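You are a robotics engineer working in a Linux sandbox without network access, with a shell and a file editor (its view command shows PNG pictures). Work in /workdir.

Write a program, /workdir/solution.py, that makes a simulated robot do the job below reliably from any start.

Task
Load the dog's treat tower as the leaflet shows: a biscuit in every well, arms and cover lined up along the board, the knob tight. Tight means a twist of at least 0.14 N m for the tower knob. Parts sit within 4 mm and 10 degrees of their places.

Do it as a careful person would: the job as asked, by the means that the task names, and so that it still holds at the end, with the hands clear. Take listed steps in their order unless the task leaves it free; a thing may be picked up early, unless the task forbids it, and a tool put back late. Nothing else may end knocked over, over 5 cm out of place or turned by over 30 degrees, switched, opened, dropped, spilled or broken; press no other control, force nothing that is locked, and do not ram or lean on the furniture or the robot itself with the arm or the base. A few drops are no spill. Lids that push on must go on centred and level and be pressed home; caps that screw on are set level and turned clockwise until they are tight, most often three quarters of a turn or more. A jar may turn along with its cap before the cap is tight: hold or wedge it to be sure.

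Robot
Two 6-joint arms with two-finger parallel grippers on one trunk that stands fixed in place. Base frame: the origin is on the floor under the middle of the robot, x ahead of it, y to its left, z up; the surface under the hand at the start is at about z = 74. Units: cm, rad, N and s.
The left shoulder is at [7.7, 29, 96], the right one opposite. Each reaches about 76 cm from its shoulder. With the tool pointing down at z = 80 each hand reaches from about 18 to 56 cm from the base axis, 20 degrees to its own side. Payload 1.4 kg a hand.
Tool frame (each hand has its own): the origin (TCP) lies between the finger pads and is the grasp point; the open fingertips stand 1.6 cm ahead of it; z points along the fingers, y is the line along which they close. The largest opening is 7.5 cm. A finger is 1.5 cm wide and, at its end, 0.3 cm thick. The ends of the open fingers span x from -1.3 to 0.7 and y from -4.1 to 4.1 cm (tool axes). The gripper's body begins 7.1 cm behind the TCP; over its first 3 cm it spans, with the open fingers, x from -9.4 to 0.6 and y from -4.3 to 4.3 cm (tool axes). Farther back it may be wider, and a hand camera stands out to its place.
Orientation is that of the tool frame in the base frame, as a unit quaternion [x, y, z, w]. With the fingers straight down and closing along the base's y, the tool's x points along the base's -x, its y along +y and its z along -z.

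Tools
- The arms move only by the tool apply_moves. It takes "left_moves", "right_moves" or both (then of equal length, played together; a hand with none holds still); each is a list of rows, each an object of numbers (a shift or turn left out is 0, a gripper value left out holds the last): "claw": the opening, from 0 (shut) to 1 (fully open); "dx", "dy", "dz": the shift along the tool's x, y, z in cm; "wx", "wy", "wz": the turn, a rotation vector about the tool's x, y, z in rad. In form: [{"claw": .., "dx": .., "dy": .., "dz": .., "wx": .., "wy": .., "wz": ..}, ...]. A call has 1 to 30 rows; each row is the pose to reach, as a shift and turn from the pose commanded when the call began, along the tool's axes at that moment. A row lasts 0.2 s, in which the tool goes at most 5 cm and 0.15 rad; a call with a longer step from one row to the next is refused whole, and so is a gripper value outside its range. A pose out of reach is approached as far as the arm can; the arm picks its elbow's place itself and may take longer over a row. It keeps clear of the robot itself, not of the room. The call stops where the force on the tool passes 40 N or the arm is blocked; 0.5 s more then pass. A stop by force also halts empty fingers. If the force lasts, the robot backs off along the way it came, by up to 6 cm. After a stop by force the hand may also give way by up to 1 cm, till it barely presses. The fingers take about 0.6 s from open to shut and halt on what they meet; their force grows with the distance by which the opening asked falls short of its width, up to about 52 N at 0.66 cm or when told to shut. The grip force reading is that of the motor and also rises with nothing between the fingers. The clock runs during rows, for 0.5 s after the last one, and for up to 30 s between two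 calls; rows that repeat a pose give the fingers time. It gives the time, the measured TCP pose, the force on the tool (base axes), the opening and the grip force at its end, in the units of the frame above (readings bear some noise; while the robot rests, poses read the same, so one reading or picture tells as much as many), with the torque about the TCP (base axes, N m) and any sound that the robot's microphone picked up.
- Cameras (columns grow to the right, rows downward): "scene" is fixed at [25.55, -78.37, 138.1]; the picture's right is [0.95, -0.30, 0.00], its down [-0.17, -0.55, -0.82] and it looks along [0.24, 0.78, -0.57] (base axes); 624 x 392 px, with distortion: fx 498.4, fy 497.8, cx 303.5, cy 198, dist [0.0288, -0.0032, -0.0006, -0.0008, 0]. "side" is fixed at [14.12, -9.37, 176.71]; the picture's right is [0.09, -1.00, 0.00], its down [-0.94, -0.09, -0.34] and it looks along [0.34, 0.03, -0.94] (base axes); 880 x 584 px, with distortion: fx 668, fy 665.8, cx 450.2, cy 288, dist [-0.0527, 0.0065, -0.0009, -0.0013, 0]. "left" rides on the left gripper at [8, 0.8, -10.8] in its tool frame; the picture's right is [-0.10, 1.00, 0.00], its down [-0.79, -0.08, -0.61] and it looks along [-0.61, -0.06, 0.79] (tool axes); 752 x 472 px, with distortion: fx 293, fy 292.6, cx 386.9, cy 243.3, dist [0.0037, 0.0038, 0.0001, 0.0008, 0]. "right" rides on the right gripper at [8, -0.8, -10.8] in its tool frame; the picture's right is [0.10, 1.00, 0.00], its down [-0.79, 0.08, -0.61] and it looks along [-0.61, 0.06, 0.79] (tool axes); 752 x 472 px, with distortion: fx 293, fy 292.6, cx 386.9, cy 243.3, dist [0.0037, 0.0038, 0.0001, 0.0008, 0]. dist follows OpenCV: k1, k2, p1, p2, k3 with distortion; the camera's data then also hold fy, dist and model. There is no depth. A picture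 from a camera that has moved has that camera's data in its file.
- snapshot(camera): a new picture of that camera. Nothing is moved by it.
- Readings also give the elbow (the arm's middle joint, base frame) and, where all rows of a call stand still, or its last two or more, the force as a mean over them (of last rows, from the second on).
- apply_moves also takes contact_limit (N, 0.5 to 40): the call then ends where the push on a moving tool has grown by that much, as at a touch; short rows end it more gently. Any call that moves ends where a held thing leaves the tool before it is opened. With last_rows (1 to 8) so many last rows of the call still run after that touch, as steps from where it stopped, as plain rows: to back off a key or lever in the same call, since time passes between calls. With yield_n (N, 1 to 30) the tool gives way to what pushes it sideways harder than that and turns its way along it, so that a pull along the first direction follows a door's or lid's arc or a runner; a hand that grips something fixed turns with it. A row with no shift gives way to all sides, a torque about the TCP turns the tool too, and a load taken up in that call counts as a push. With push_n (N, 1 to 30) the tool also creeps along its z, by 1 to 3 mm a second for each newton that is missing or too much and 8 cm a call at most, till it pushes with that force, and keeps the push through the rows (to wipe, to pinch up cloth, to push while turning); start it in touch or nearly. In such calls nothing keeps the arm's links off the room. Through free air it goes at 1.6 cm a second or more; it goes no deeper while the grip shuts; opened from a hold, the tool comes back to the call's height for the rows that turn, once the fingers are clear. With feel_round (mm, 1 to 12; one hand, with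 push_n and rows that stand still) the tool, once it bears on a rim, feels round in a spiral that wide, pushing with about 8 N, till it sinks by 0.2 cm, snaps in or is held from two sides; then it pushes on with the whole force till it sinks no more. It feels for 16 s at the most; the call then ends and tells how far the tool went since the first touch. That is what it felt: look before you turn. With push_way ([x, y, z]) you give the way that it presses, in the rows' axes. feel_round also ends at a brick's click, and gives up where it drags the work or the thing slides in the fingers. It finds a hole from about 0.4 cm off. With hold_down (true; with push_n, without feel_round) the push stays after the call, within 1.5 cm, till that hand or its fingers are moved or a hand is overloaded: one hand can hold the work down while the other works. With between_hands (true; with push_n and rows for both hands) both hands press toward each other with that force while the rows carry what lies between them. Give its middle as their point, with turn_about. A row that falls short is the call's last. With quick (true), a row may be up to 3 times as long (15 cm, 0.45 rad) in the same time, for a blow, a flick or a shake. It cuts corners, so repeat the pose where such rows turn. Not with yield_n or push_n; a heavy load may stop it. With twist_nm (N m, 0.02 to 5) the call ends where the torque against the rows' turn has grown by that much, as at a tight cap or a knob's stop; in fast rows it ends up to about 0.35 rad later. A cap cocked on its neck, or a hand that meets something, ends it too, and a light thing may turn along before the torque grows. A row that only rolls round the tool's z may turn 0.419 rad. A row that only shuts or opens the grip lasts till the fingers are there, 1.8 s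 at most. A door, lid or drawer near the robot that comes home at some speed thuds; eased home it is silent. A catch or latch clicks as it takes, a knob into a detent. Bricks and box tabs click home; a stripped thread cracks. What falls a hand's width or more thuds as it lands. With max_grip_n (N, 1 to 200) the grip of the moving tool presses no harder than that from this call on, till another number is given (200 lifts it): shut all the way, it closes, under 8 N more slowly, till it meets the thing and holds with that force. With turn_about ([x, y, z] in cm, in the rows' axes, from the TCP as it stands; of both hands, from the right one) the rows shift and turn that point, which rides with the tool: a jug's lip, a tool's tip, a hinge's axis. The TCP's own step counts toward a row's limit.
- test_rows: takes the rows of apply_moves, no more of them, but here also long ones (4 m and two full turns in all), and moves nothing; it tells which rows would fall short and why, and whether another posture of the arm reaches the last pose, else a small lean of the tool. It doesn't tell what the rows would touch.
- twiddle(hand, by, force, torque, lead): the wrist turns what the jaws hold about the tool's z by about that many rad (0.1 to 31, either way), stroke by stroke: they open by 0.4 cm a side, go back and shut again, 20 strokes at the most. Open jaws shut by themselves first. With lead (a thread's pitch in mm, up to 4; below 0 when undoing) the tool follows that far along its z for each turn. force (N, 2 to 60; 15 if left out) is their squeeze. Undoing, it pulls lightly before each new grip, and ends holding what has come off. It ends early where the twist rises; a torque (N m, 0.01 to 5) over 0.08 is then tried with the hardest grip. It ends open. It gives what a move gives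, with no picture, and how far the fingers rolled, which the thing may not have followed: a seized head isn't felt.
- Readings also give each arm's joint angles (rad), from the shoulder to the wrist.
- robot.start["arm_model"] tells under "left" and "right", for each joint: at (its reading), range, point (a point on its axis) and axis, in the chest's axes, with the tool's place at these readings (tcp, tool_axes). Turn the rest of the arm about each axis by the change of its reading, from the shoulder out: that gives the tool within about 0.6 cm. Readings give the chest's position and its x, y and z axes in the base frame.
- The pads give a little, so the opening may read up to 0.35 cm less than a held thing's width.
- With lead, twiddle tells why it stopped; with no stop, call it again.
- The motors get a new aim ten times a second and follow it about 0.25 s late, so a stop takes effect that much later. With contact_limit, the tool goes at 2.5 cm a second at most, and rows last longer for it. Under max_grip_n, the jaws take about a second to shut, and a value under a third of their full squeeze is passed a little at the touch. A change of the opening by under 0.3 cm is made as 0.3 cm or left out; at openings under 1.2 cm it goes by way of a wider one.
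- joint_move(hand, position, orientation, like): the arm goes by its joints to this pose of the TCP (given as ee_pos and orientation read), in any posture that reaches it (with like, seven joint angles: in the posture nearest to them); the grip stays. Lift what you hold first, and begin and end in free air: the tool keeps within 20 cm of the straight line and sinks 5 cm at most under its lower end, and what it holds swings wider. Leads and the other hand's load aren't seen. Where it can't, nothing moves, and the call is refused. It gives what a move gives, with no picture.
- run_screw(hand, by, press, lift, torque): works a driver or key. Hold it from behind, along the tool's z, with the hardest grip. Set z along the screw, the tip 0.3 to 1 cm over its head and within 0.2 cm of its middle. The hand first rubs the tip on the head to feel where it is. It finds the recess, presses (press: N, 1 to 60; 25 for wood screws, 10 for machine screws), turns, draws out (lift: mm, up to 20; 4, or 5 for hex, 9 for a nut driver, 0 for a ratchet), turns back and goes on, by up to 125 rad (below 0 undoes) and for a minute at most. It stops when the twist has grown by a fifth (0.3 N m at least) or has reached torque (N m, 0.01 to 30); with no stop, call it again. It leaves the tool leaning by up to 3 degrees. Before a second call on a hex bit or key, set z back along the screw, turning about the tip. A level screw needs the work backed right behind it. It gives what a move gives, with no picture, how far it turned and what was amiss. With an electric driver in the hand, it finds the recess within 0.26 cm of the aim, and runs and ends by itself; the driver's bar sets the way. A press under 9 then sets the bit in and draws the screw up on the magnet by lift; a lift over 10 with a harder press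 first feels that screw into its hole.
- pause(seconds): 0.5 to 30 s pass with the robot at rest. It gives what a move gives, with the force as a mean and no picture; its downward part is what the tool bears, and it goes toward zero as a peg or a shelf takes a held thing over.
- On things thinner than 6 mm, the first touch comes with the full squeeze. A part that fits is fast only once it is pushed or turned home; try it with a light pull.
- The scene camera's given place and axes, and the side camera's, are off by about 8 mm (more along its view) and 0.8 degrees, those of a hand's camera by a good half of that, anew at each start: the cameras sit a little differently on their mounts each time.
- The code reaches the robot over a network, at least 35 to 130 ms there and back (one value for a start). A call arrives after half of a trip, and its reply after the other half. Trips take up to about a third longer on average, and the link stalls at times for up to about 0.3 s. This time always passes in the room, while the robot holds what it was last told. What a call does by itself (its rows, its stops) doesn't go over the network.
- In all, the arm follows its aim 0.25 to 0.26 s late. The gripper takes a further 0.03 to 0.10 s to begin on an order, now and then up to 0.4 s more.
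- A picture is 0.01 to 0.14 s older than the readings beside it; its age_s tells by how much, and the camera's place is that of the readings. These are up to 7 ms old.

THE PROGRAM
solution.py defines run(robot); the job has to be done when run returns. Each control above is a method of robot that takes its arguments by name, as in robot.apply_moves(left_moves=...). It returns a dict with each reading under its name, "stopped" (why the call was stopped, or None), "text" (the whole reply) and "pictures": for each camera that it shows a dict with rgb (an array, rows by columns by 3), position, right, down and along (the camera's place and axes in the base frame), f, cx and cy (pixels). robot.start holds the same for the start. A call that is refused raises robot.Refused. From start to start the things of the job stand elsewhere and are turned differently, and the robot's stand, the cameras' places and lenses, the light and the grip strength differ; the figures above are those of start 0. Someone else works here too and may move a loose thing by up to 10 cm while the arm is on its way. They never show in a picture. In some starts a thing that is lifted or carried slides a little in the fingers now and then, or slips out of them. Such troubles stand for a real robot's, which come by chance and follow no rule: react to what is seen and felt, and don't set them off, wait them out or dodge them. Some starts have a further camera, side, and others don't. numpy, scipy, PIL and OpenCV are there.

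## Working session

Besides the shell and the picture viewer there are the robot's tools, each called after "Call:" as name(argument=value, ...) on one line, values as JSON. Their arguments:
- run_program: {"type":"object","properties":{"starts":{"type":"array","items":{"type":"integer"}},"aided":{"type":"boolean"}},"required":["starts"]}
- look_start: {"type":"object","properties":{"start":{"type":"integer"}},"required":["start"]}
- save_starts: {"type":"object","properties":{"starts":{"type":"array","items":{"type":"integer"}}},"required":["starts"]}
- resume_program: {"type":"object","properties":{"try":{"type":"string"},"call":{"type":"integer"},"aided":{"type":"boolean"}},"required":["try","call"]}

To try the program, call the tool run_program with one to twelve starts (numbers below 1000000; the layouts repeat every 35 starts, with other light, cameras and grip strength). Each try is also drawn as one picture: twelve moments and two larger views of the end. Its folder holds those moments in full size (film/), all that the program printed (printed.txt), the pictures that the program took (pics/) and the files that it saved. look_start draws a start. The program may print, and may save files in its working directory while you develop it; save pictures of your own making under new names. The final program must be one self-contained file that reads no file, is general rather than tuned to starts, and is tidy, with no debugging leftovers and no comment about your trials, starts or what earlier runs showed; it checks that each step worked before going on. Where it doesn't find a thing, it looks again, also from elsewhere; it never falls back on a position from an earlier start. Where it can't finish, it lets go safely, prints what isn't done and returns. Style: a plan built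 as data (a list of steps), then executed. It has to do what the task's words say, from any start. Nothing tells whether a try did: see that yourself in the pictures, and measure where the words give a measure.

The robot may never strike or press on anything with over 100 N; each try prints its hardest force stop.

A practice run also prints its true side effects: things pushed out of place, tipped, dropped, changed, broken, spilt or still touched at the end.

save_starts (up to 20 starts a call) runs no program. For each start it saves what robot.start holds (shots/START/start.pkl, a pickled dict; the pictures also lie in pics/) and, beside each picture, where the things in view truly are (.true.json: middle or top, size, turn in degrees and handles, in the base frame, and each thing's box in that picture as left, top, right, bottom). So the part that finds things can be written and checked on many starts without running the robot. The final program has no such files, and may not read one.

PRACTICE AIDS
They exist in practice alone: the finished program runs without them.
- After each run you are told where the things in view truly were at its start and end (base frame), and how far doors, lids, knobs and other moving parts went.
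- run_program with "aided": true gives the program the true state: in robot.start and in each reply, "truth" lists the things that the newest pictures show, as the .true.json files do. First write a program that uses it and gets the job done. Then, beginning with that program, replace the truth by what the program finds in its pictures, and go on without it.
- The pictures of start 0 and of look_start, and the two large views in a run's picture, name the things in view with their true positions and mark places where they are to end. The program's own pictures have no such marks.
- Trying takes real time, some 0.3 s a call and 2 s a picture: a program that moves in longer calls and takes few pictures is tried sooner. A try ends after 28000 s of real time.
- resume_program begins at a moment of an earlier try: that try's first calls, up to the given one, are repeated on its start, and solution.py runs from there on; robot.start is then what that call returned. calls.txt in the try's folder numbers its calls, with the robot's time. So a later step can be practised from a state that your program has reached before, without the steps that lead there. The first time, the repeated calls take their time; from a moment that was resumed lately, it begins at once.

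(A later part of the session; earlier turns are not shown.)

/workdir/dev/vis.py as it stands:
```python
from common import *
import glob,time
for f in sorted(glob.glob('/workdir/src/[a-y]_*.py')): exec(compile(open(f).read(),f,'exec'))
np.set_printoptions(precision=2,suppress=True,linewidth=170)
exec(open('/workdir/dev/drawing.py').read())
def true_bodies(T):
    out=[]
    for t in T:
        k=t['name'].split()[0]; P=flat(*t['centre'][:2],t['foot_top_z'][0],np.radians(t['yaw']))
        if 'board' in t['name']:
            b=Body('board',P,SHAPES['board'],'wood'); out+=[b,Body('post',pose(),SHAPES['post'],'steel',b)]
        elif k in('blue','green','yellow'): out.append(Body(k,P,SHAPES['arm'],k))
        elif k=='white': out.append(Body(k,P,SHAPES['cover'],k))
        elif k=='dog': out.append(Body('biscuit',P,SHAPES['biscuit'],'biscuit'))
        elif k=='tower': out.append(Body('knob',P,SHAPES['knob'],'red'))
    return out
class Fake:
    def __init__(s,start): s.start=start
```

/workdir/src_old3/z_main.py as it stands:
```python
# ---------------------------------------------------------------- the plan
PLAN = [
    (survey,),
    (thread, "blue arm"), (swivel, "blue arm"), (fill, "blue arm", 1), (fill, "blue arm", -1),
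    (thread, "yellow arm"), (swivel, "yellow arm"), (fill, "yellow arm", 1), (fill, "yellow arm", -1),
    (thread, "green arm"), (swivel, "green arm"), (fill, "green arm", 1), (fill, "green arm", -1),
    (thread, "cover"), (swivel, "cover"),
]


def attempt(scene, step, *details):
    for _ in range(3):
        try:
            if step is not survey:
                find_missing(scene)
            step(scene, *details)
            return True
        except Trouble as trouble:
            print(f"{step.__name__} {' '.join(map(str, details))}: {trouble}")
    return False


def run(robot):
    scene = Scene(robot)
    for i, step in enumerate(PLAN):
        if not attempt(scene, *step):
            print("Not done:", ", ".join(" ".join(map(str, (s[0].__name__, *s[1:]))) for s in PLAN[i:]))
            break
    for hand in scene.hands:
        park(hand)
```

```bash
cd /workdir && cat src/h_skills.py src/z_main.py
```

```text
# ---------------------------------------------------------------- getting about
UNDER_PALM = 8.3
MOST_TURNS = 10
TIGHT = 0.5  # N m as read, well above what the joints' friction adds to the reading
SWEEPS = [(-0.15, 0.15), (0.15, 0.45), (0.1, -0.2), (-0.2, -0.5), (-0.45, 0.0), (0.0, 0.45)]


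def within_reach(hand, T):
    """The pose, moved toward the shoulder or away from it as far as the arm needs."""
    inward = -heading(hand.outward(T[:3, 3]))
    nearby = (shifted(T, inward * d) for d in sorted(np.arange(-8, 9, 0.5), key=abs))
    return next((near for near in nearby if hand.room(near) > 0.02), T)


def above(hand, T, height):
    return within_reach(hand, shifted(T, UP * max(0.0, height)))


def rise(hand, height):
    hand.move(above(hand, hand.tool.pose, height), free=False)


def fly(hand, target, gap=None):
    """Up to the height for carrying, across, and down to a pose."""
    hand.forget()
    if hand.adrift:
        rise(hand, HIGH - hand.tool.place[2])
        hand.synchronise()
    start = hand.tool.pose
    corners = [start, above(hand, start, HIGH - start[2, 3]), above(hand, target, HIGH - target[2, 3]), target]
    legs = [eased(a, b) for a, b in zip(corners, corners[1:]) if length(twist(a, b)) > 0.05]
    hand.follow([T for leg in legs for T in leg] or [target], gap)


def park(hand):
    if length(hand.tool.place - station(hand, PARK)[:3, 3]) > 3:
        fly(hand, station(hand, PARK))


def travel(scene, hand, target, gap=None):
    """Flies a hand to a pose, once the other has made room."""
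    for other in scene.hands:
        if other is not hand:
            park(other)
    fly(hand, target, gap)


def check(scene, hand, fixed, *others):
    """Looks with a hand, and makes sure that a thing still is where the plan took it to be."""
    was = fixed.pose
    scene.look(hand, fixed, *others)
    if length(twist(fixed.pose, was) * (1, 1, 1, 0, 0, 10 * fixed.shape.long)) > 1.3:
        raise Trouble(f"the {fixed.name} has been moved")


def confirm(scene, hand, *things):
    """Makes sure that things are on the tower, by a look from where the hand is or else from other places."""
    for place in LOOKOUTS[1:3]:
        try:
            return scene.look(hand, scene.board, *things)
        except Trouble:
            travel(scene, hand, station(hand, place), place[5])
    scene.look(hand, scene.board, *things)


def tour(scene, hand):
    for place in LOOKOUTS:
        travel(scene, hand, station(hand, place), None if hand.held else place[5])
        yield Shot(hand, hand.picture())


def survey(scene):
    """Looks the table over with both hands."""
    if not scene.calibrate([shot for hand in scene.hands for shot in tour(scene, hand)]):
        raise Trouble("the pictures of the board don't agree")


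def find_missing(scene):
    """Looks from place after place till all things are found."""
    for hand in scene.hands:
        shots = tour(scene, hand)
        while missing := [thing for thing in scene.things if not thing.known]:
            shot = next(shots, None)
            if shot is None:
                break
            scene.refine([shot])
            scene.locate(missing, [shot])


# ---------------------------------------------------------------- handling
def take(scene, thing, hand, grip, yaw, gap):
    """Picks a thing up from where it lies."""
    yaw += yaw_of(thing.pose)
    thing.face(yaw)
    travel(scene, hand, above(hand, thing.pose @ grip, 6.0), gap)
    check(scene, hand, thing)
    hand.move(shifted(thing.pose @ grip, 0.2 * UP), free=False, pace=2.0)
    check(scene, hand, thing)
    hand.settle(thing.pose @ grip, across=0.15, height=0.15)
    if length(twist(hand.tool.pose, thing.pose @ grip)[:3]) > 0.5:
        raise Trouble(f"the fingers don't get around the {thing.name}")
    if thing.kind == "biscuit":
        hand.grip_lightly(WIDTHS[thing.kind])
    else:
        hand.grip(WIDTHS[thing.kind] - 1.0)
    if not (-0.22 < hand.gap - WIDTHS[thing.kind] < 0.3 and hand.squeeze > 0.6):
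        hand.grip(gap)
        raise Trouble(f"the fingers missed the {thing.name}")
    centre = carry(inverse(hand.tool.pose), thing.place) * (1, 0, 1)
    thing.lay(flat(*carry(hand.tool.pose, centre), yaw_of(hand.tool.pose) + np.pi), hand.tool)
    hand.held = thing
    rise(hand, 4.0)


def drag(scene, part):
    """Draws a part nearer, with shut fingertips on one of its ends."""
    _, way = best_drag(scene, part)
    if way is None:
        raise Trouble(f"no hand reaches the {part.name}")
    hand, first, T, toward, distance = way
    local = inverse(part.pose) @ first
    travel(scene, hand, above(hand, first, 6.0), 0.0)
    check(scene, hand, part)
    first = part.pose @ local
    hand.move(shifted(first, 1.4 * UP), pace=2.0)
    hand.settle(shifted(first, 1.4 * UP), across=0.4, angle=0.04)
    hand.move(first, free=False)
    hand.move(shifted(first, heading(toward) * distance), free=False, pace=1.5)
    part.lay(trailed(T, toward, distance))
    rise(hand, 8.0)
    scene.look(hand, part)


def fetch(scene, thing, goal):
    """Gets a thing into a hand that can bring it to a goal, if need be by way of another place on the table."""
    for _ in range(6):
        if not thing.known:
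            raise Trouble(f"the {thing.name} is nowhere to be seen")
        hand = next((hand for hand in scene.hands if hand.held is thing), None)
        if hand and goal.best(scene, hand, thing, inverse(thing.local))[0] < np.inf:
            return hand
        if hand:
            set_down(scene, hand, free_spots(scene, thing, goal))
        elif thing.shape.long and best_carry(scene, thing, None)[1] is None:
            drag(scene, thing)
        elif way := best_carry(scene, thing, goal)[1] or best_carry(scene, thing, free_spots(scene, thing, goal))[1]:
            take(scene, thing, *way)
        else:
            break
    raise Trouble(f"no hand can bring the {thing.name} to its place")


def hand_for(hand, T):
    """The tool's pose that puts the held thing at a pose."""
    return T @ inverse(hand.held.local)


def hover(scene, hand, goal):
    """Carries the held thing to above a goal; returns the pose that it is to have there, in the goal's frame."""
    _, local = goal.best(scene, hand, hand.held, inverse(hand.held.local))
    if local is None:
        raise Trouble(f"the {hand.side} hand doesn't reach a place for the {hand.held.name}")
    travel(scene, hand, above(hand, hand_for(hand, goal.pose(local)), goal.lift + 2.5))
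    return local


def steer(scene, hand, target, across=0.12):
    """Corrects and looks in turn, till the held thing is seen at the pose that target() gives."""
    angle = 0.012 if hand.held.shape.long else 0.025
    for _ in range(5):
        if length(twist(hand.held.pose, target())[:3]) > 0.6:
            hand.move(hand_for(hand, target()), pace=2.0)
        hand.settle(target(), across=0.8 * across, angle=angle, body=hand.held)
        check(scene, hand, scene.board, hand.held)
        miss = twist(hand.held.pose, target())
        if length(miss[:2]) < 1.5 * across and length(miss[3:5]) < 1.7 * angle and abs(miss[2]) < 0.35:
            return
    if length(miss[:2]) > 0.35:
        raise Trouble(f"the {hand.held.name} doesn't come to rest over its place")


def bring(scene, hand, goal, across=0.12):
    """Brings the held thing exactly above its goal; returns the pose that it is to have there."""
    local = hover(scene, hand, goal)
    check(scene, hand, scene.board, hand.held)
    steer(scene, hand, lambda: shifted(goal.pose(local), UP * goal.lift), across)
    return local


def let_go(hand, T, parent):
    thing, hand.held = hand.held, None
    thing.lay(T, parent)
    hand.grip(openings(thing)[1])


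def set_down(scene, hand, spots):
    """Lays the held thing on the table."""
    T = hover(scene, hand, spots)
    scene.look(hand)
    hand.move(hand_for(hand, shifted(T, 0.3 * UP)), free=False, pace=2.0)
    hand.settle(T, across=0.5, height=0.15, angle=0.04, body=hand.held)
    let_go(hand, flat(*hand.held.place[:2], TABLE, yaw_of(hand.held.pose)), None)
    rise(hand, 4.0)


def free_hands(scene, keep=True):
    """Opens fingers that are shut on the tower, and lays down what a hand holds, unless it is seen and to be kept."""
    for hand in scene.hands:
        thing = hand.held
        if thing is None:
            if hand.squeeze > 0.6 and hand.gap > 1:
                hand.grip(min(hand.gap + 2, FULL_GAP))
        elif not thing.known and hand.squeeze < 0.4:
            hand.lose()
        elif not (thing.known and keep):
            set_down(scene, hand, free_spots(scene, thing))
            thing.known = False


# ---------------------------------------------------------------- the steps
def slide_down(hand, T):
    """Lowers the held part along the post to a pose; where it catches, it is swept to and fro till it goes on."""
    part, sweeps, centre = hand.held, list(SWEEPS), T

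    def at(z, ahead=0.0, aside=0.0):
        return hand_for(hand, centre @ pose((ahead, aside, z - T[2, 3])))

    shoulder = TABLE + POST_H
    while (z := part.place[2]) > T[2, 3] + 0.4:
        aim = max(T[2, 3] - 0.5, min(z, shoulder) - (1.0 if z > shoulder - 1.2 else 3.0))
        hand.move(at(aim), free=False, pace=1.2)
        if shoulder - 3.0 < part.place[2] < shoulder - 0.5:
            centre = shifted(centre, (part.place - centre[:3, 3]) * (0.6, 0.6, 0))
        if part.place[2] > min(z, shoulder) - 0.3 and part.place[2] > T[2, 3] + 0.4:
            if not sweeps:
                raise Trouble(f"the {part.name} sticks on the post")
            drift = np.linspace(*sweeps.pop(0), 17)
            hand.follow([at(aim, x, y) for x, y in zip(drift, 0.6 * np.sin(np.arange(17) * np.pi / 4))], free=False)


def thread(scene, name):
    """Slides an arm or the cover down the post."""
    part = scene.parts[name]
    seat = scene.top()
    release = max(seat, STUD_TOP - UNDER_PALM)
    goal = Goal(scene.board, STUD_TOP + 1.0 - release,
                [(0.5 * abs(wrap(yaw, np.pi)), flat(0, 0, release, yaw)) for yaw in TURNS])
    hand = scene.hands[0]
    if part.parent is not scene.board:
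        hand = fetch(scene, part, goal)
        T = goal.pose(bring(scene, hand, goal))
        slide_down(hand, T)
        let_go(hand, shifted(T, UP * (seat - release)), scene.board)
        rise(hand, goal.lift)
    confirm(scene, hand, part)


def come_down(scene, sweep, layers):
    """Brings the fingers down beside the parts on the post, after a look at them from above."""
    if sweep is None:
        raise Trouble("no hand can swivel the parts on the post")
    hand, turns = sweep.hand, [askew(part) for part in layers]
    over = above(hand, sweep.entry(), scene.top() + 3.0 - sweep.height)
    if length(twist(hand.tool.pose, over)) > 1.5:
        travel(scene, hand, over, sweep.gap)
        check(scene, hand, scene.board, *layers)
        if max(abs(wrap(askew(part) - was, np.pi)) for part, was in zip(layers, turns)) > 0.12:
            raise Trouble("the parts on the post have turned")
    hand.move(sweep.entry(), sweep.gap, pace=2.0)
    hand.settle(sweep.entry(), across=0.4, height=0.3, angle=0.04)
    return hand


def push_round(scene, part):
    """Swivels a part on the post with shut fingers till it is roughly in line."""
    z = part.local[2, 3]
    _, sweep = best_sweep(scene, max(z, BOARD_H + 0.9), askew(part), part)
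    hand = come_down(scene, sweep, [part])
    hand.follow(sweep.path(), free=False)
    part.local = part.local @ flat(0, 0, 0, sweep.end - sweep.start)
    for below in scene.stack()[:scene.stack().index(part)][-1:]:
        below.local = below.local @ flat(0, 0, 0, np.clip(0.25 * (sweep.end - sweep.start), -0.16, 0.16))
    hand.move(shifted(sweep.pose(sweep.end - 0.15 * sweep.way), 5.0 * UP), free=False)
    confirm(scene, hand, *scene.stack())


def gather(scene, layers):
    """Shuts the fingers around the ends of several parts at once, and brings them in line."""
    turns = [askew(part) for part in layers]
    height = layers[0].local[2, 3] + layers[0].shape.height / 2
    _, sweep = best_sweep(scene, height, (min(turns) + max(turns)) / 2)
    hand = come_down(scene, sweep, layers)
    hand.move(sweep.pose(sweep.start), free=False, pace=1.5)
    hand.grip(CAGE)
    hand.follow(sweep.path(), free=False)
    for part in layers:
        part.local = part.local @ flat(0, 0, 0, -askew(part))
    scene.look(hand, scene.board)
    hand.settle(sweep.pose(sweep.end), across=0.08, height=0.3, angle=0.04)
    hand.grip(2 * END_R - 0.15)
    hand.grip(FULL_GAP)
    hand.move(above(hand, sweep.pose(sweep.end, END_R), sum(part.shape.height for part in layers) + 1.8), free=False)
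    confirm(scene, hand, *scene.stack())


def line_up(scene, within):
    """Swivels the parts on the post till they all lie along the board, within so many degrees."""
    stack = scene.stack()
    for allowed in np.radians(within + np.array([0, 0, 0, 0, 0.5, 1, 1.5, 2])):
        turns = np.array([askew(part) for part in stack])
        if np.abs(turns).max() < allowed:
            return
        lowest = int(np.argmax(np.abs(turns) >= allowed))
        if np.ptp(turns[lowest:]) > 0.35 or np.abs(turns).max() > 0.45:
            push_round(scene, stack[np.abs(turns).argmax()])
        else:
            gather(scene, stack[max(0, lowest - (abs(turns[lowest]) > 0.09)):])
    raise Trouble("the parts on the post don't stay in line")


def well(arm, end):
    return Goal(arm, 1.5, [(0.0, flat(end * WELL_AT, 0, ARM_H, yaw)) for yaw in TURNS])


def next_biscuit(scene, goal, other):
    """The biscuit in the hand, or else the one that suits a well best as against the other well."""
    loose = [b for b in scene.biscuits if b.held] or [b for b in scene.biscuits if b.known and b.parent is None]
    if not loose:
        raise Trouble("no biscuit is to be seen")
    return min(loose, key=lambda b: min(best_carry(scene, b, goal)[0], 50) - min(best_carry(scene, b, other)[0], 12))


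def fill(scene, name, end):
    """Lays a biscuit into the middle of one of an arm's wells."""
    arm, hand = scene.parts[name], scene.hands[0]
    biscuit = next((b for b in scene.biscuits if b.parent is arm and b.local[0, 3] * end > 0), None)
    if biscuit is None:
        goal = well(arm, end)
        biscuit = next_biscuit(scene, goal, well(arm, -end))
        hand = fetch(scene, biscuit, goal)
        local = bring(scene, hand, goal, 0.25)
        steer(scene, hand, lambda: goal.pose(local), 0.1)
        let_go(hand, shifted(goal.pose(local), -UP * WELL_DEPTH), arm)
        rise(hand, 5.0)
    try:
        confirm(scene, hand, biscuit)
    except Trouble:
        if scene.board.known:
            biscuit.lose()
        raise


def set_knob(scene):
    """Sets the knob level on the stud, where it sinks in by some millimetres."""
    knob = scene.parts["knob"]
    if knob.parent is scene.board:
        return
    goal = Goal(scene.board, 0.4, [(0.0, flat(0, 0, STUD_TOP, yaw)) for yaw in TURNS])
    hand = fetch(scene, knob, goal)
    local = bring(scene, hand, goal, 0.07)
    for _ in range(6):
        hand.dip(knob.place[2] - goal.pose(local)[2, 3] + 0.7)
        check(scene, hand, scene.board, knob)
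        miss = twist(goal.pose(local), knob.pose)
        if length(miss[:2]) < 0.2 and miss[2] < -0.05:
            let_go(hand, shifted(goal.pose(local), UP * miss[2]), scene.board)
            rise(hand, 4.0)
            return
        hand.dip(-1.0)
        steer(scene, hand, lambda: shifted(goal.pose(local), UP * goal.lift), 0.07)
    raise Trouble("the knob doesn't sink onto the stud")


def turn_knob(scene, stroke):
    """Grips the knob and makes one stroke, in small steps if it is near the cover; says whether it is tight."""
    hand, knob = stroke.hand, stroke.knob
    check(scene, hand, scene.board, knob)
    hand.settle(stroke.pose(0), across=0.15, height=0.2)
    hand.grip(WIDTHS["knob"] - 1.0)
    if abs(hand.gap - WIDTHS["knob"]) > 0.3:
        raise Trouble("the fingers missed the knob")
    left = knob.local[2, 3] - scene.top()
    ends = np.linspace(0, stroke.arc, int(stroke.arc / (0.055 if left < 0.3 else 0.3)) + 2)
    for start, end in zip(ends, ends[1:]):
        hand.follow(stroke.path(start, end), free=False)
        if tight := hand.torque[2] > TIGHT:
            break
    hand.grip(openings(knob)[0])
    if tight and left > 0.45:
        raise Trouble("the knob jams above the cover")
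    return tight


def tighten(scene):
    """Screws the knob down stroke by stroke, and makes sure that the parts haven't turned along."""
    _, stroke = best_stroke(scene)
    if stroke is None:
        raise Trouble("no hand can turn the knob")
    hand = stroke.hand
    travel(scene, hand, above(hand, stroke.pose(0), 4.0), openings(stroke.knob)[0])
    check(scene, hand, scene.board, stroke.knob)
    hand.move(stroke.pose(0), pace=2.0)
    for _ in range(int(MOST_TURNS * 2 * np.pi / stroke.arc)):
        if turn_knob(scene, stroke):
            break
        hand.follow(stroke.path(stroke.arc, 0))
    else:
        raise Trouble("the knob doesn't get tight")
    rise(hand, 4.0)
    confirm(scene, hand, *scene.parts.values())
    if max(abs(askew(part)) for part in scene.stack()) > np.radians(2.5):
        line_up(scene, 1.5)
        raise Trouble("the parts had turned with the knob")


def withdraw(scene):
    """Lets go safely, and takes both hands clear."""
    free_hands(scene, keep=False)
    for hand in scene.hands:
        park(hand)
# ---------------------------------------------------------------- the plan
PLAN = [
    ("look the table over", survey),
    ("blue arm onto the post", thread, "blue arm"),
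    ("blue arm in line", line_up, 3.0),
    ("first biscuit into the blue arm", fill, "blue arm", 1),
    ("second biscuit into the blue arm", fill, "blue arm", -1),
    ("yellow arm onto the post", thread, "yellow arm"),
    ("yellow arm in line", line_up, 3.0),
    ("first biscuit into the yellow arm", fill, "yellow arm", 1),
    ("second biscuit into the yellow arm", fill, "yellow arm", -1),
    ("green arm onto the post", thread, "green arm"),
    ("green arm in line", line_up, 3.0),
    ("first biscuit into the green arm", fill, "green arm", 1),
    ("second biscuit into the green arm", fill, "green arm", -1),
    ("cover onto the post", thread, "cover"),
    ("arms and cover in line", line_up, 1.5),
    ("knob onto the stud", set_knob),
    ("knob tight", tighten),
]
ATTEMPTS = 6


def attempt(scene, title, step, *details):
    """Carries out a step; after trouble it sorts itself out and begins the step again."""
    for _ in range(ATTEMPTS):
        try:
            if step not in (survey, withdraw):
                free_hands(scene)
                find_missing(scene)
            step(scene, *details)
            return True
        except (Trouble, scene.robot.Refused) as trouble:
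            print(f"{title}: {trouble}")
    return False


def run(robot):
    scene = Scene(robot)
    steps = list(PLAN)
    while steps and attempt(scene, *steps[0]):
        steps.pop(0)
    if not attempt(scene, "hands clear", withdraw):
        steps.append(("hands clear",))
    print("Not done: " + ", ".join(step[0] for step in steps) if steps else "The treat tower is loaded.")
```

```bash
cd /workdir && cat dev/wrap.py dev/kinsim.py dev/ed.py dev/mkres.py; ls dev
```

```text
# ================= development logging
import pickle as _pk, time as _tm, os as _os
np.set_printoptions(precision=2, suppress=True, linewidth=170)
_F = open('log.txt', 'w'); _ST = dict(n=0, calls=0, t=0, truth=None, pic=None); _os.makedirs('looks', exist_ok=True)
def say(*a): print('%4d %5.0f' % (_ST['calls'], _ST['t']), *a, file=_F, flush=True)
class _Robot:
    def __init__(s, r): s.r, s.start, s.Refused = r, r.start, r.Refused
    def __getattr__(s, name):
        def call(**k):
            _ST['calls'] += 1
            o = getattr(s.r, name)(**k); _ST['t'] = o.get('time', _ST['t']); _ST['last'] = o
            if name == 'snapshot': _ST['truth'] = o.get('truth'); _ST['pic'] = o['pictures'][k['camera']]
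            if _ST.get('verbose') and name != 'snapshot':
                h = 'left' if 'left_moves' in k else 'right'; say('   ', name[:5], len(k.get(h + '_moves', [])), 'gap', o[h + '_finger_gap'], 'grip', o[h + '_grip_force'], 'z', o[h + '_ee_pos'][2], 'F', o[h + '_wrist_force'])
            if o.get('stopped'): say('STOP', o['stopped'])
            for key in o:
                if 'sound' in key or 'heard' in key: say('SOUND', key, o[key])
            return o
        return call
_KEY = {'board': 'treat', 'blue arm': 'blue', 'yellow arm': 'yellow', 'green arm': 'green', 'cover': 'white', 'knob': 'tower', 'biscuit': 'dog'}
def _true(t):
    c = [x for x in _ST['truth'] or [] if x['name'].startswith(_KEY[t.name])]
    return min(c, key=lambda x: length(np.array(x['centre']) - carry(t.pose, (0, 0, t.shape.height / 2)))) if c else None
def _tp(x): return flat(*x['centre'][:2], x['foot_top_z'][0], np.radians(x['yaw']))
def _state(S):
    return dict(things=[(t.known, t.local, None if t.parent is None else S.things.index(t.parent) if t.parent in S.things else [h.tool for h in S.hands].index(t.parent) - 2) for t in S.things],
                hands=[{k: getattr(h, k) for k in ('offset', 'shift', 'fix', 'links', 'motors', 'gap', 'home', 'aim', 'lead', 'adrift')} | dict(mount=h.camera.local) for h in S.hands])
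_look = Scene.look
def look(S, hand, *wanted):
    st = _state(S); before = hand.tool.pose; t0 = _tm.process_time(); held = hand.held; was = held and held.local
    try: _look(S, hand, *wanted)
    finally:
        _ST['n'] += 1; p = dict(_ST['pic']); p['rgb'] = cv2.imencode('.jpg', p['rgb'], [1, 97])[1]
        _pk.dump((st, hand.side, [S.things.index(w) for w in wanted], p, _ST['truth']), open('looks/%03d.pkl' % _ST['n'], 'wb'))
        out = []; b = _true(S.board)
        for w in wanted:
            x = _true(w); s = '%s %.2f/%d' % (w.name[:5], w.support, w.seen)
            if x and b and w.parent is not None:
                B = _tp(b); B = B @ flat(0, 0, 0, np.pi * (abs(wrap(yaw_of(B) - yaw_of(S.board.pose))) > 1.5))
                e = inverse(S.board.pose) @ w.pose; c = carry(inverse(B), x['centre']); ec = carry(e, (0, 0, w.shape.height / 2))
                if w.shape.long and not w.held: s += ' yaw %.1f/%.0f' % (np.degrees(wrap(yaw_of(e), np.pi)), np.degrees(wrap(np.radians(x['yaw']) - yaw_of(B), np.pi)))
                else: s += ' est%s true%s yaw %.1f/%.0f tilt %.1f/%s' % (ec, c, np.degrees(wrap(yaw_of(e), np.pi)), np.degrees(wrap(np.radians(x['yaw']) - yaw_of(B), np.pi)), np.degrees(np.arccos(min(1, e[2, 2]))), x['tilt'])
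            out.append(s)
        if held and held.held and length(twist(was, held.local) * [1, 1, 1, 5, 5, 5]) > 0.4: out.append('SLID %s' % ((inverse(was) @ held.local)[:3, 3].round(2),) + ' %.1f' % np.degrees(length(twist(was, held.local)[3:])))
        say(' look', _ST['n'], hand.side[0], 'd%s' % (twist(before, hand.tool.pose) * [1, 1, 1, 57, 57, 57]).round(1), *out, '%.1fs' % (_tm.process_time() - t0))
Scene.look = look
_calibrate = Scene.calibrate
def calibrate(S, shots):
    _pk.dump([(s.hand.side, s.links, s.gap, dict(s.picture, rgb=cv2.imencode('.jpg', s.picture['rgb'], [1, 97])[1])) for s in shots], open('survey_%04d.pkl' % _ST['calls'], 'wb'))
    return _calibrate(S, shots)
Scene.calibrate = calibrate
def _restore(S, st):
    for h, d in zip(S.hands, st['hands']):
        for k, v in d.items(): setattr(h, k, v)
        h.camera.local = d['mount']; h.tool.local = twisted(h.modelled(), h.fix); h.held = None
    for t, (known, local, parent) in zip(S.things, st['things']):
        t.known, t.local = known, local
        t.parent = None if parent is None else S.things[parent] if parent >= 0 else S.hands[parent + 2].tool
        if parent is not None and parent < 0: S.hands[parent + 2].held = t
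_attempt = attempt
def attempt(scene, title, step, *d):
    say('STEP', step.__name__, *d); _ST['S'] = scene
    r = _attempt(scene, title, step, *d)
    if step is survey: say(' offsets', *[np.degrees(h.offset).round(1) for h in scene.hands], 'known', sum(t.known for t in scene.things))
    _pk.dump((_state(scene), _ST['calls']), open('state_%04d.pkl' % _ST['calls'], 'wb'))
    return r
_take = take
def take(scene, thing, hand, grip, *a):
    say(' take', thing.name, hand.side, 'tilt %.0f' % np.degrees(np.arccos(-grip[2, 2])), thing.place)
    try: _take(scene, thing, hand, grip, *a)
    finally: say('  gap', hand.gap, _ST['last'].get(hand.side + '_grip_force'))
_slide = slide_down
def slide_down(hand, T):
    c = _ST['calls']; _slide(hand, T); say(' slid in', _ST['calls'] - c, 'calls', twist(hand.held.pose, T) * [1, 1, 1, 57, 57, 57], _ST['last'][hand.side + '_wrist_force'])
_come = come_down
def come_down(scene, w, layers):
    if w: say(' sweep', 'push' if w.way else 'gather %d' % len(layers), w.hand.side, np.degrees([w.start, w.end, w.tilt]).round())
    return _come(scene, w, layers)
_drag = drag
def drag(scene, part): say(' drag', part.name); _drag(scene, part)
_setd = set_down
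def set_down(*a): say(' set_down'); _setd(*a)
_turn = turn_knob
def turn_knob(scene, stroke):
    M = []; h = stroke.hand
    def follow(*a, **k): Hand.follow(h, *a, **k); M.append(h.torque[2])
    h.follow = follow
    try: return _turn(scene, stroke)
    finally:
        del h.follow
        if M: say(' stroke', h.side[0], np.degrees([stroke.tilt, stroke.arc]).round(), 'left %.2f' % (stroke.knob.local[2, 3] - scene.top()), 'M %.2f %.2f' % (min(M), np.median(M)), M[-10:] if max(M) > 0.2 else max(M))
_init = Trouble.__init__
def _tinit(s, *a): say('TROUBLE', *a); _init(s, *a)
Trouble.__init__ = _tinit
_run = run
def run(robot):
    _ST['quiet'] = 1
    _pk.dump({k: v if k != 'pictures' else {c: dict(p, rgb=None) for c, p in v.items()} for k, v in robot.start.items() if k not in ('truth', 'text')}, open('start.pkl', 'wb'))
    _run(_Robot(robot)); say('END cpu %.0f' % _tm.process_time())
# kinematic dry run: exact robot, no vision
from vis import *
import sys,vis
exec(compile(open('/workdir/src/z_main.py').read(),'z_main','exec'),vis.__dict__); PLAN=vis.PLAN
NOTE=[]
def run_(self,path,gap=None,free=True):
    if gap is not None: self.gap=gap
    for q in path:
        self.links=self.motors=q; self.tool.local=self.modelled()
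        r=self.chain.room(q); ST['room']=min(ST['room'],r); ST['rows']+=1
        f,rest=(carry(self.tool.pose,p) for p in gripper_points(round(self.gap,1),self.sign))
        ST['clear']=min(ST['clear'],clearance(rest,S.bodies(self.held)))
        ST['post']=min(ST['post'],clearance(f,[S.post])); ST['body']=min(ST['body'],body_gap(self,self.tool.pose,round(self.gap,1)))
def grip_(self,gap,force=200):
    t=min(S.things[1:],key=lambda t:length(t.place-self.tool.place)); w=WIDTHS[t.kind] if length(t.place-self.tool.place)<3 else 0
    self.gap=max(gap,w-0.05); self.squeeze=5*(gap<w)
Hand.run=run_; Hand.grip=grip_; Hand.synchronise=lambda s:setattr(s,'adrift',False); Hand.settle=lambda s,*a,**k:True
Scene.look=lambda s,*a:None
def hook(name,note):
    f=getattr(vis,name)
    def g(*a): NOTE.append(note(*a)); return f(*a)
    setattr(vis,name,g)
hook('take',lambda s,t,h,grip,*a:'%s%s%d'%(t.name[:2],h.side[0].upper(),round(np.degrees(np.arccos(-grip[2,2])))))
hook('come_down',lambda s,w,l:'(none)' if w is None else '(%s%s%d/%d)'%('p' if w.way else 'g%d'%len(l),w.hand.side[0].upper(),round(np.degrees(w.tilt)),round(np.degrees(w.end-w.start))))
hook('set_down',lambda *a:'DOWN')
for n in ('drag',):
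    if hasattr(vis,n): hook(n,lambda *a,n=n:n.upper())
def setup(n,dx=0,dy=0):
    global S,ST
    S=Scene(Fake(load(n))); ST=dict(room=9,clear=9,post=9,body=9,rows=0); NOTE.clear()
    B=[b for b in true_bodies(truth(n)) if b.name!='post']
    for t in S.things:
        b=next((b for b in B if b.colour==t.colour),None)
        if b: B.remove(b); t.lay(b.pose)
    S.board.local=shifted(S.board.local,np.array([dx,dy,0])); return S
if __name__=='__main__':
  for n in map(int,sys.argv[1:]):
    setup(n); t0=time.time()
    for st in PLAN[1:]:
        try: st[0](S,*st[1:])
        except Trouble as e: NOTE.append('!! '+str(e)); break
    print(n,' '.join(NOTE),'|',' '.join('%s %.2f'%kv for kv in ST.items()),'t%.0f'%(time.time()-t0),flush=True)
def sub(p,old,new):
    p='/workdir/'+p; s=open(p).read(); assert s.count(old)==1,(p,old,s.count(old)); open(p,'w').write(s.replace(old,new))
def cut(p,a,b,new):
    p='/workdir/'+p; s=open(p).read(); i=s.index(a); j=s.index(b,i) if b else len(s); open(p,'w').write(s[:i]+new+s[j:])
# mkres.py RUN CALL body.py : dev/r.py resumes with the scene as it was; body defines go(scene, robot)
import sys,pickle,base64,zlib,os,re
run,call,body=sys.argv[1:4]; d='/workdir/runs/'+run
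st,calls=pickle.load(open(f'{d}/state_{int(call):04d}.pkl','rb'))
if os.path.exists(d+'/start.pkl'): start=pickle.load(open(d+'/start.pkl','rb'))
else:
    s=pickle.load(open('/workdir/shots/%s/start.pkl'%re.search(r'start(\d+)',run)[1],'rb'))
    start={k:v if k!='pictures' else {c:dict(p,rgb=None) for c,p in v.items()} for k,v in s.items() if k not in('truth','text')}
blob=base64.b64encode(zlib.compress(pickle.dumps((st,calls,start)))).decode()
open('/workdir/dev/r.py','w').write(open(body).read()+f'''
def run(robot):
    import base64, zlib
    st, _ST['calls'], start = _pk.loads(zlib.decompress(base64.b64decode("{blob}")))
    _pk.dump(start, open('start.pkl', 'wb'))
    R = _Robot(robot); R.start = start
    S = _ST['S'] = Scene(R); _restore(S, st)
    go(S, R)
''')
a.png
b.png
b1.py
b2.py
b3.py
b4.py
b5.py
b6.py
b7.py
b8.py
cal.pkl
colstat.py
common.py
drawing.py
e1.py
e2.py
e3.py
e4.py
e5.py
ed.py
explib.py
hy.pkl
k1.py
k1.txt
k2.py
k2.txt
k3.py
k4.py
k5.py
k6.py
kin.py
kinsim.py
m_scene0.png
m_scene1.png
m_side0.png
m_side1.png
mkres.py
o1.txt
o2.txt
p1.pkl
p2.pkl
plot.py
r.py
replay.py
shapefit.py
show1.py
t1.py
t10.py
t11.py
t12.py
t13.py
t14.py
t15.py
t16.py
t17.py
t18.py
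t19.py
t2.py
t20.py
t21.py
t22.py
t23.py
t24.py
t3.py
t30.py
t31.py
t32.py
t33.py
t34.py
t4.py
t5.py
t6.py
t7.py
t8.py
t9.py
tri.py
vis.py
wrap.py
x.py
yaws.py
```

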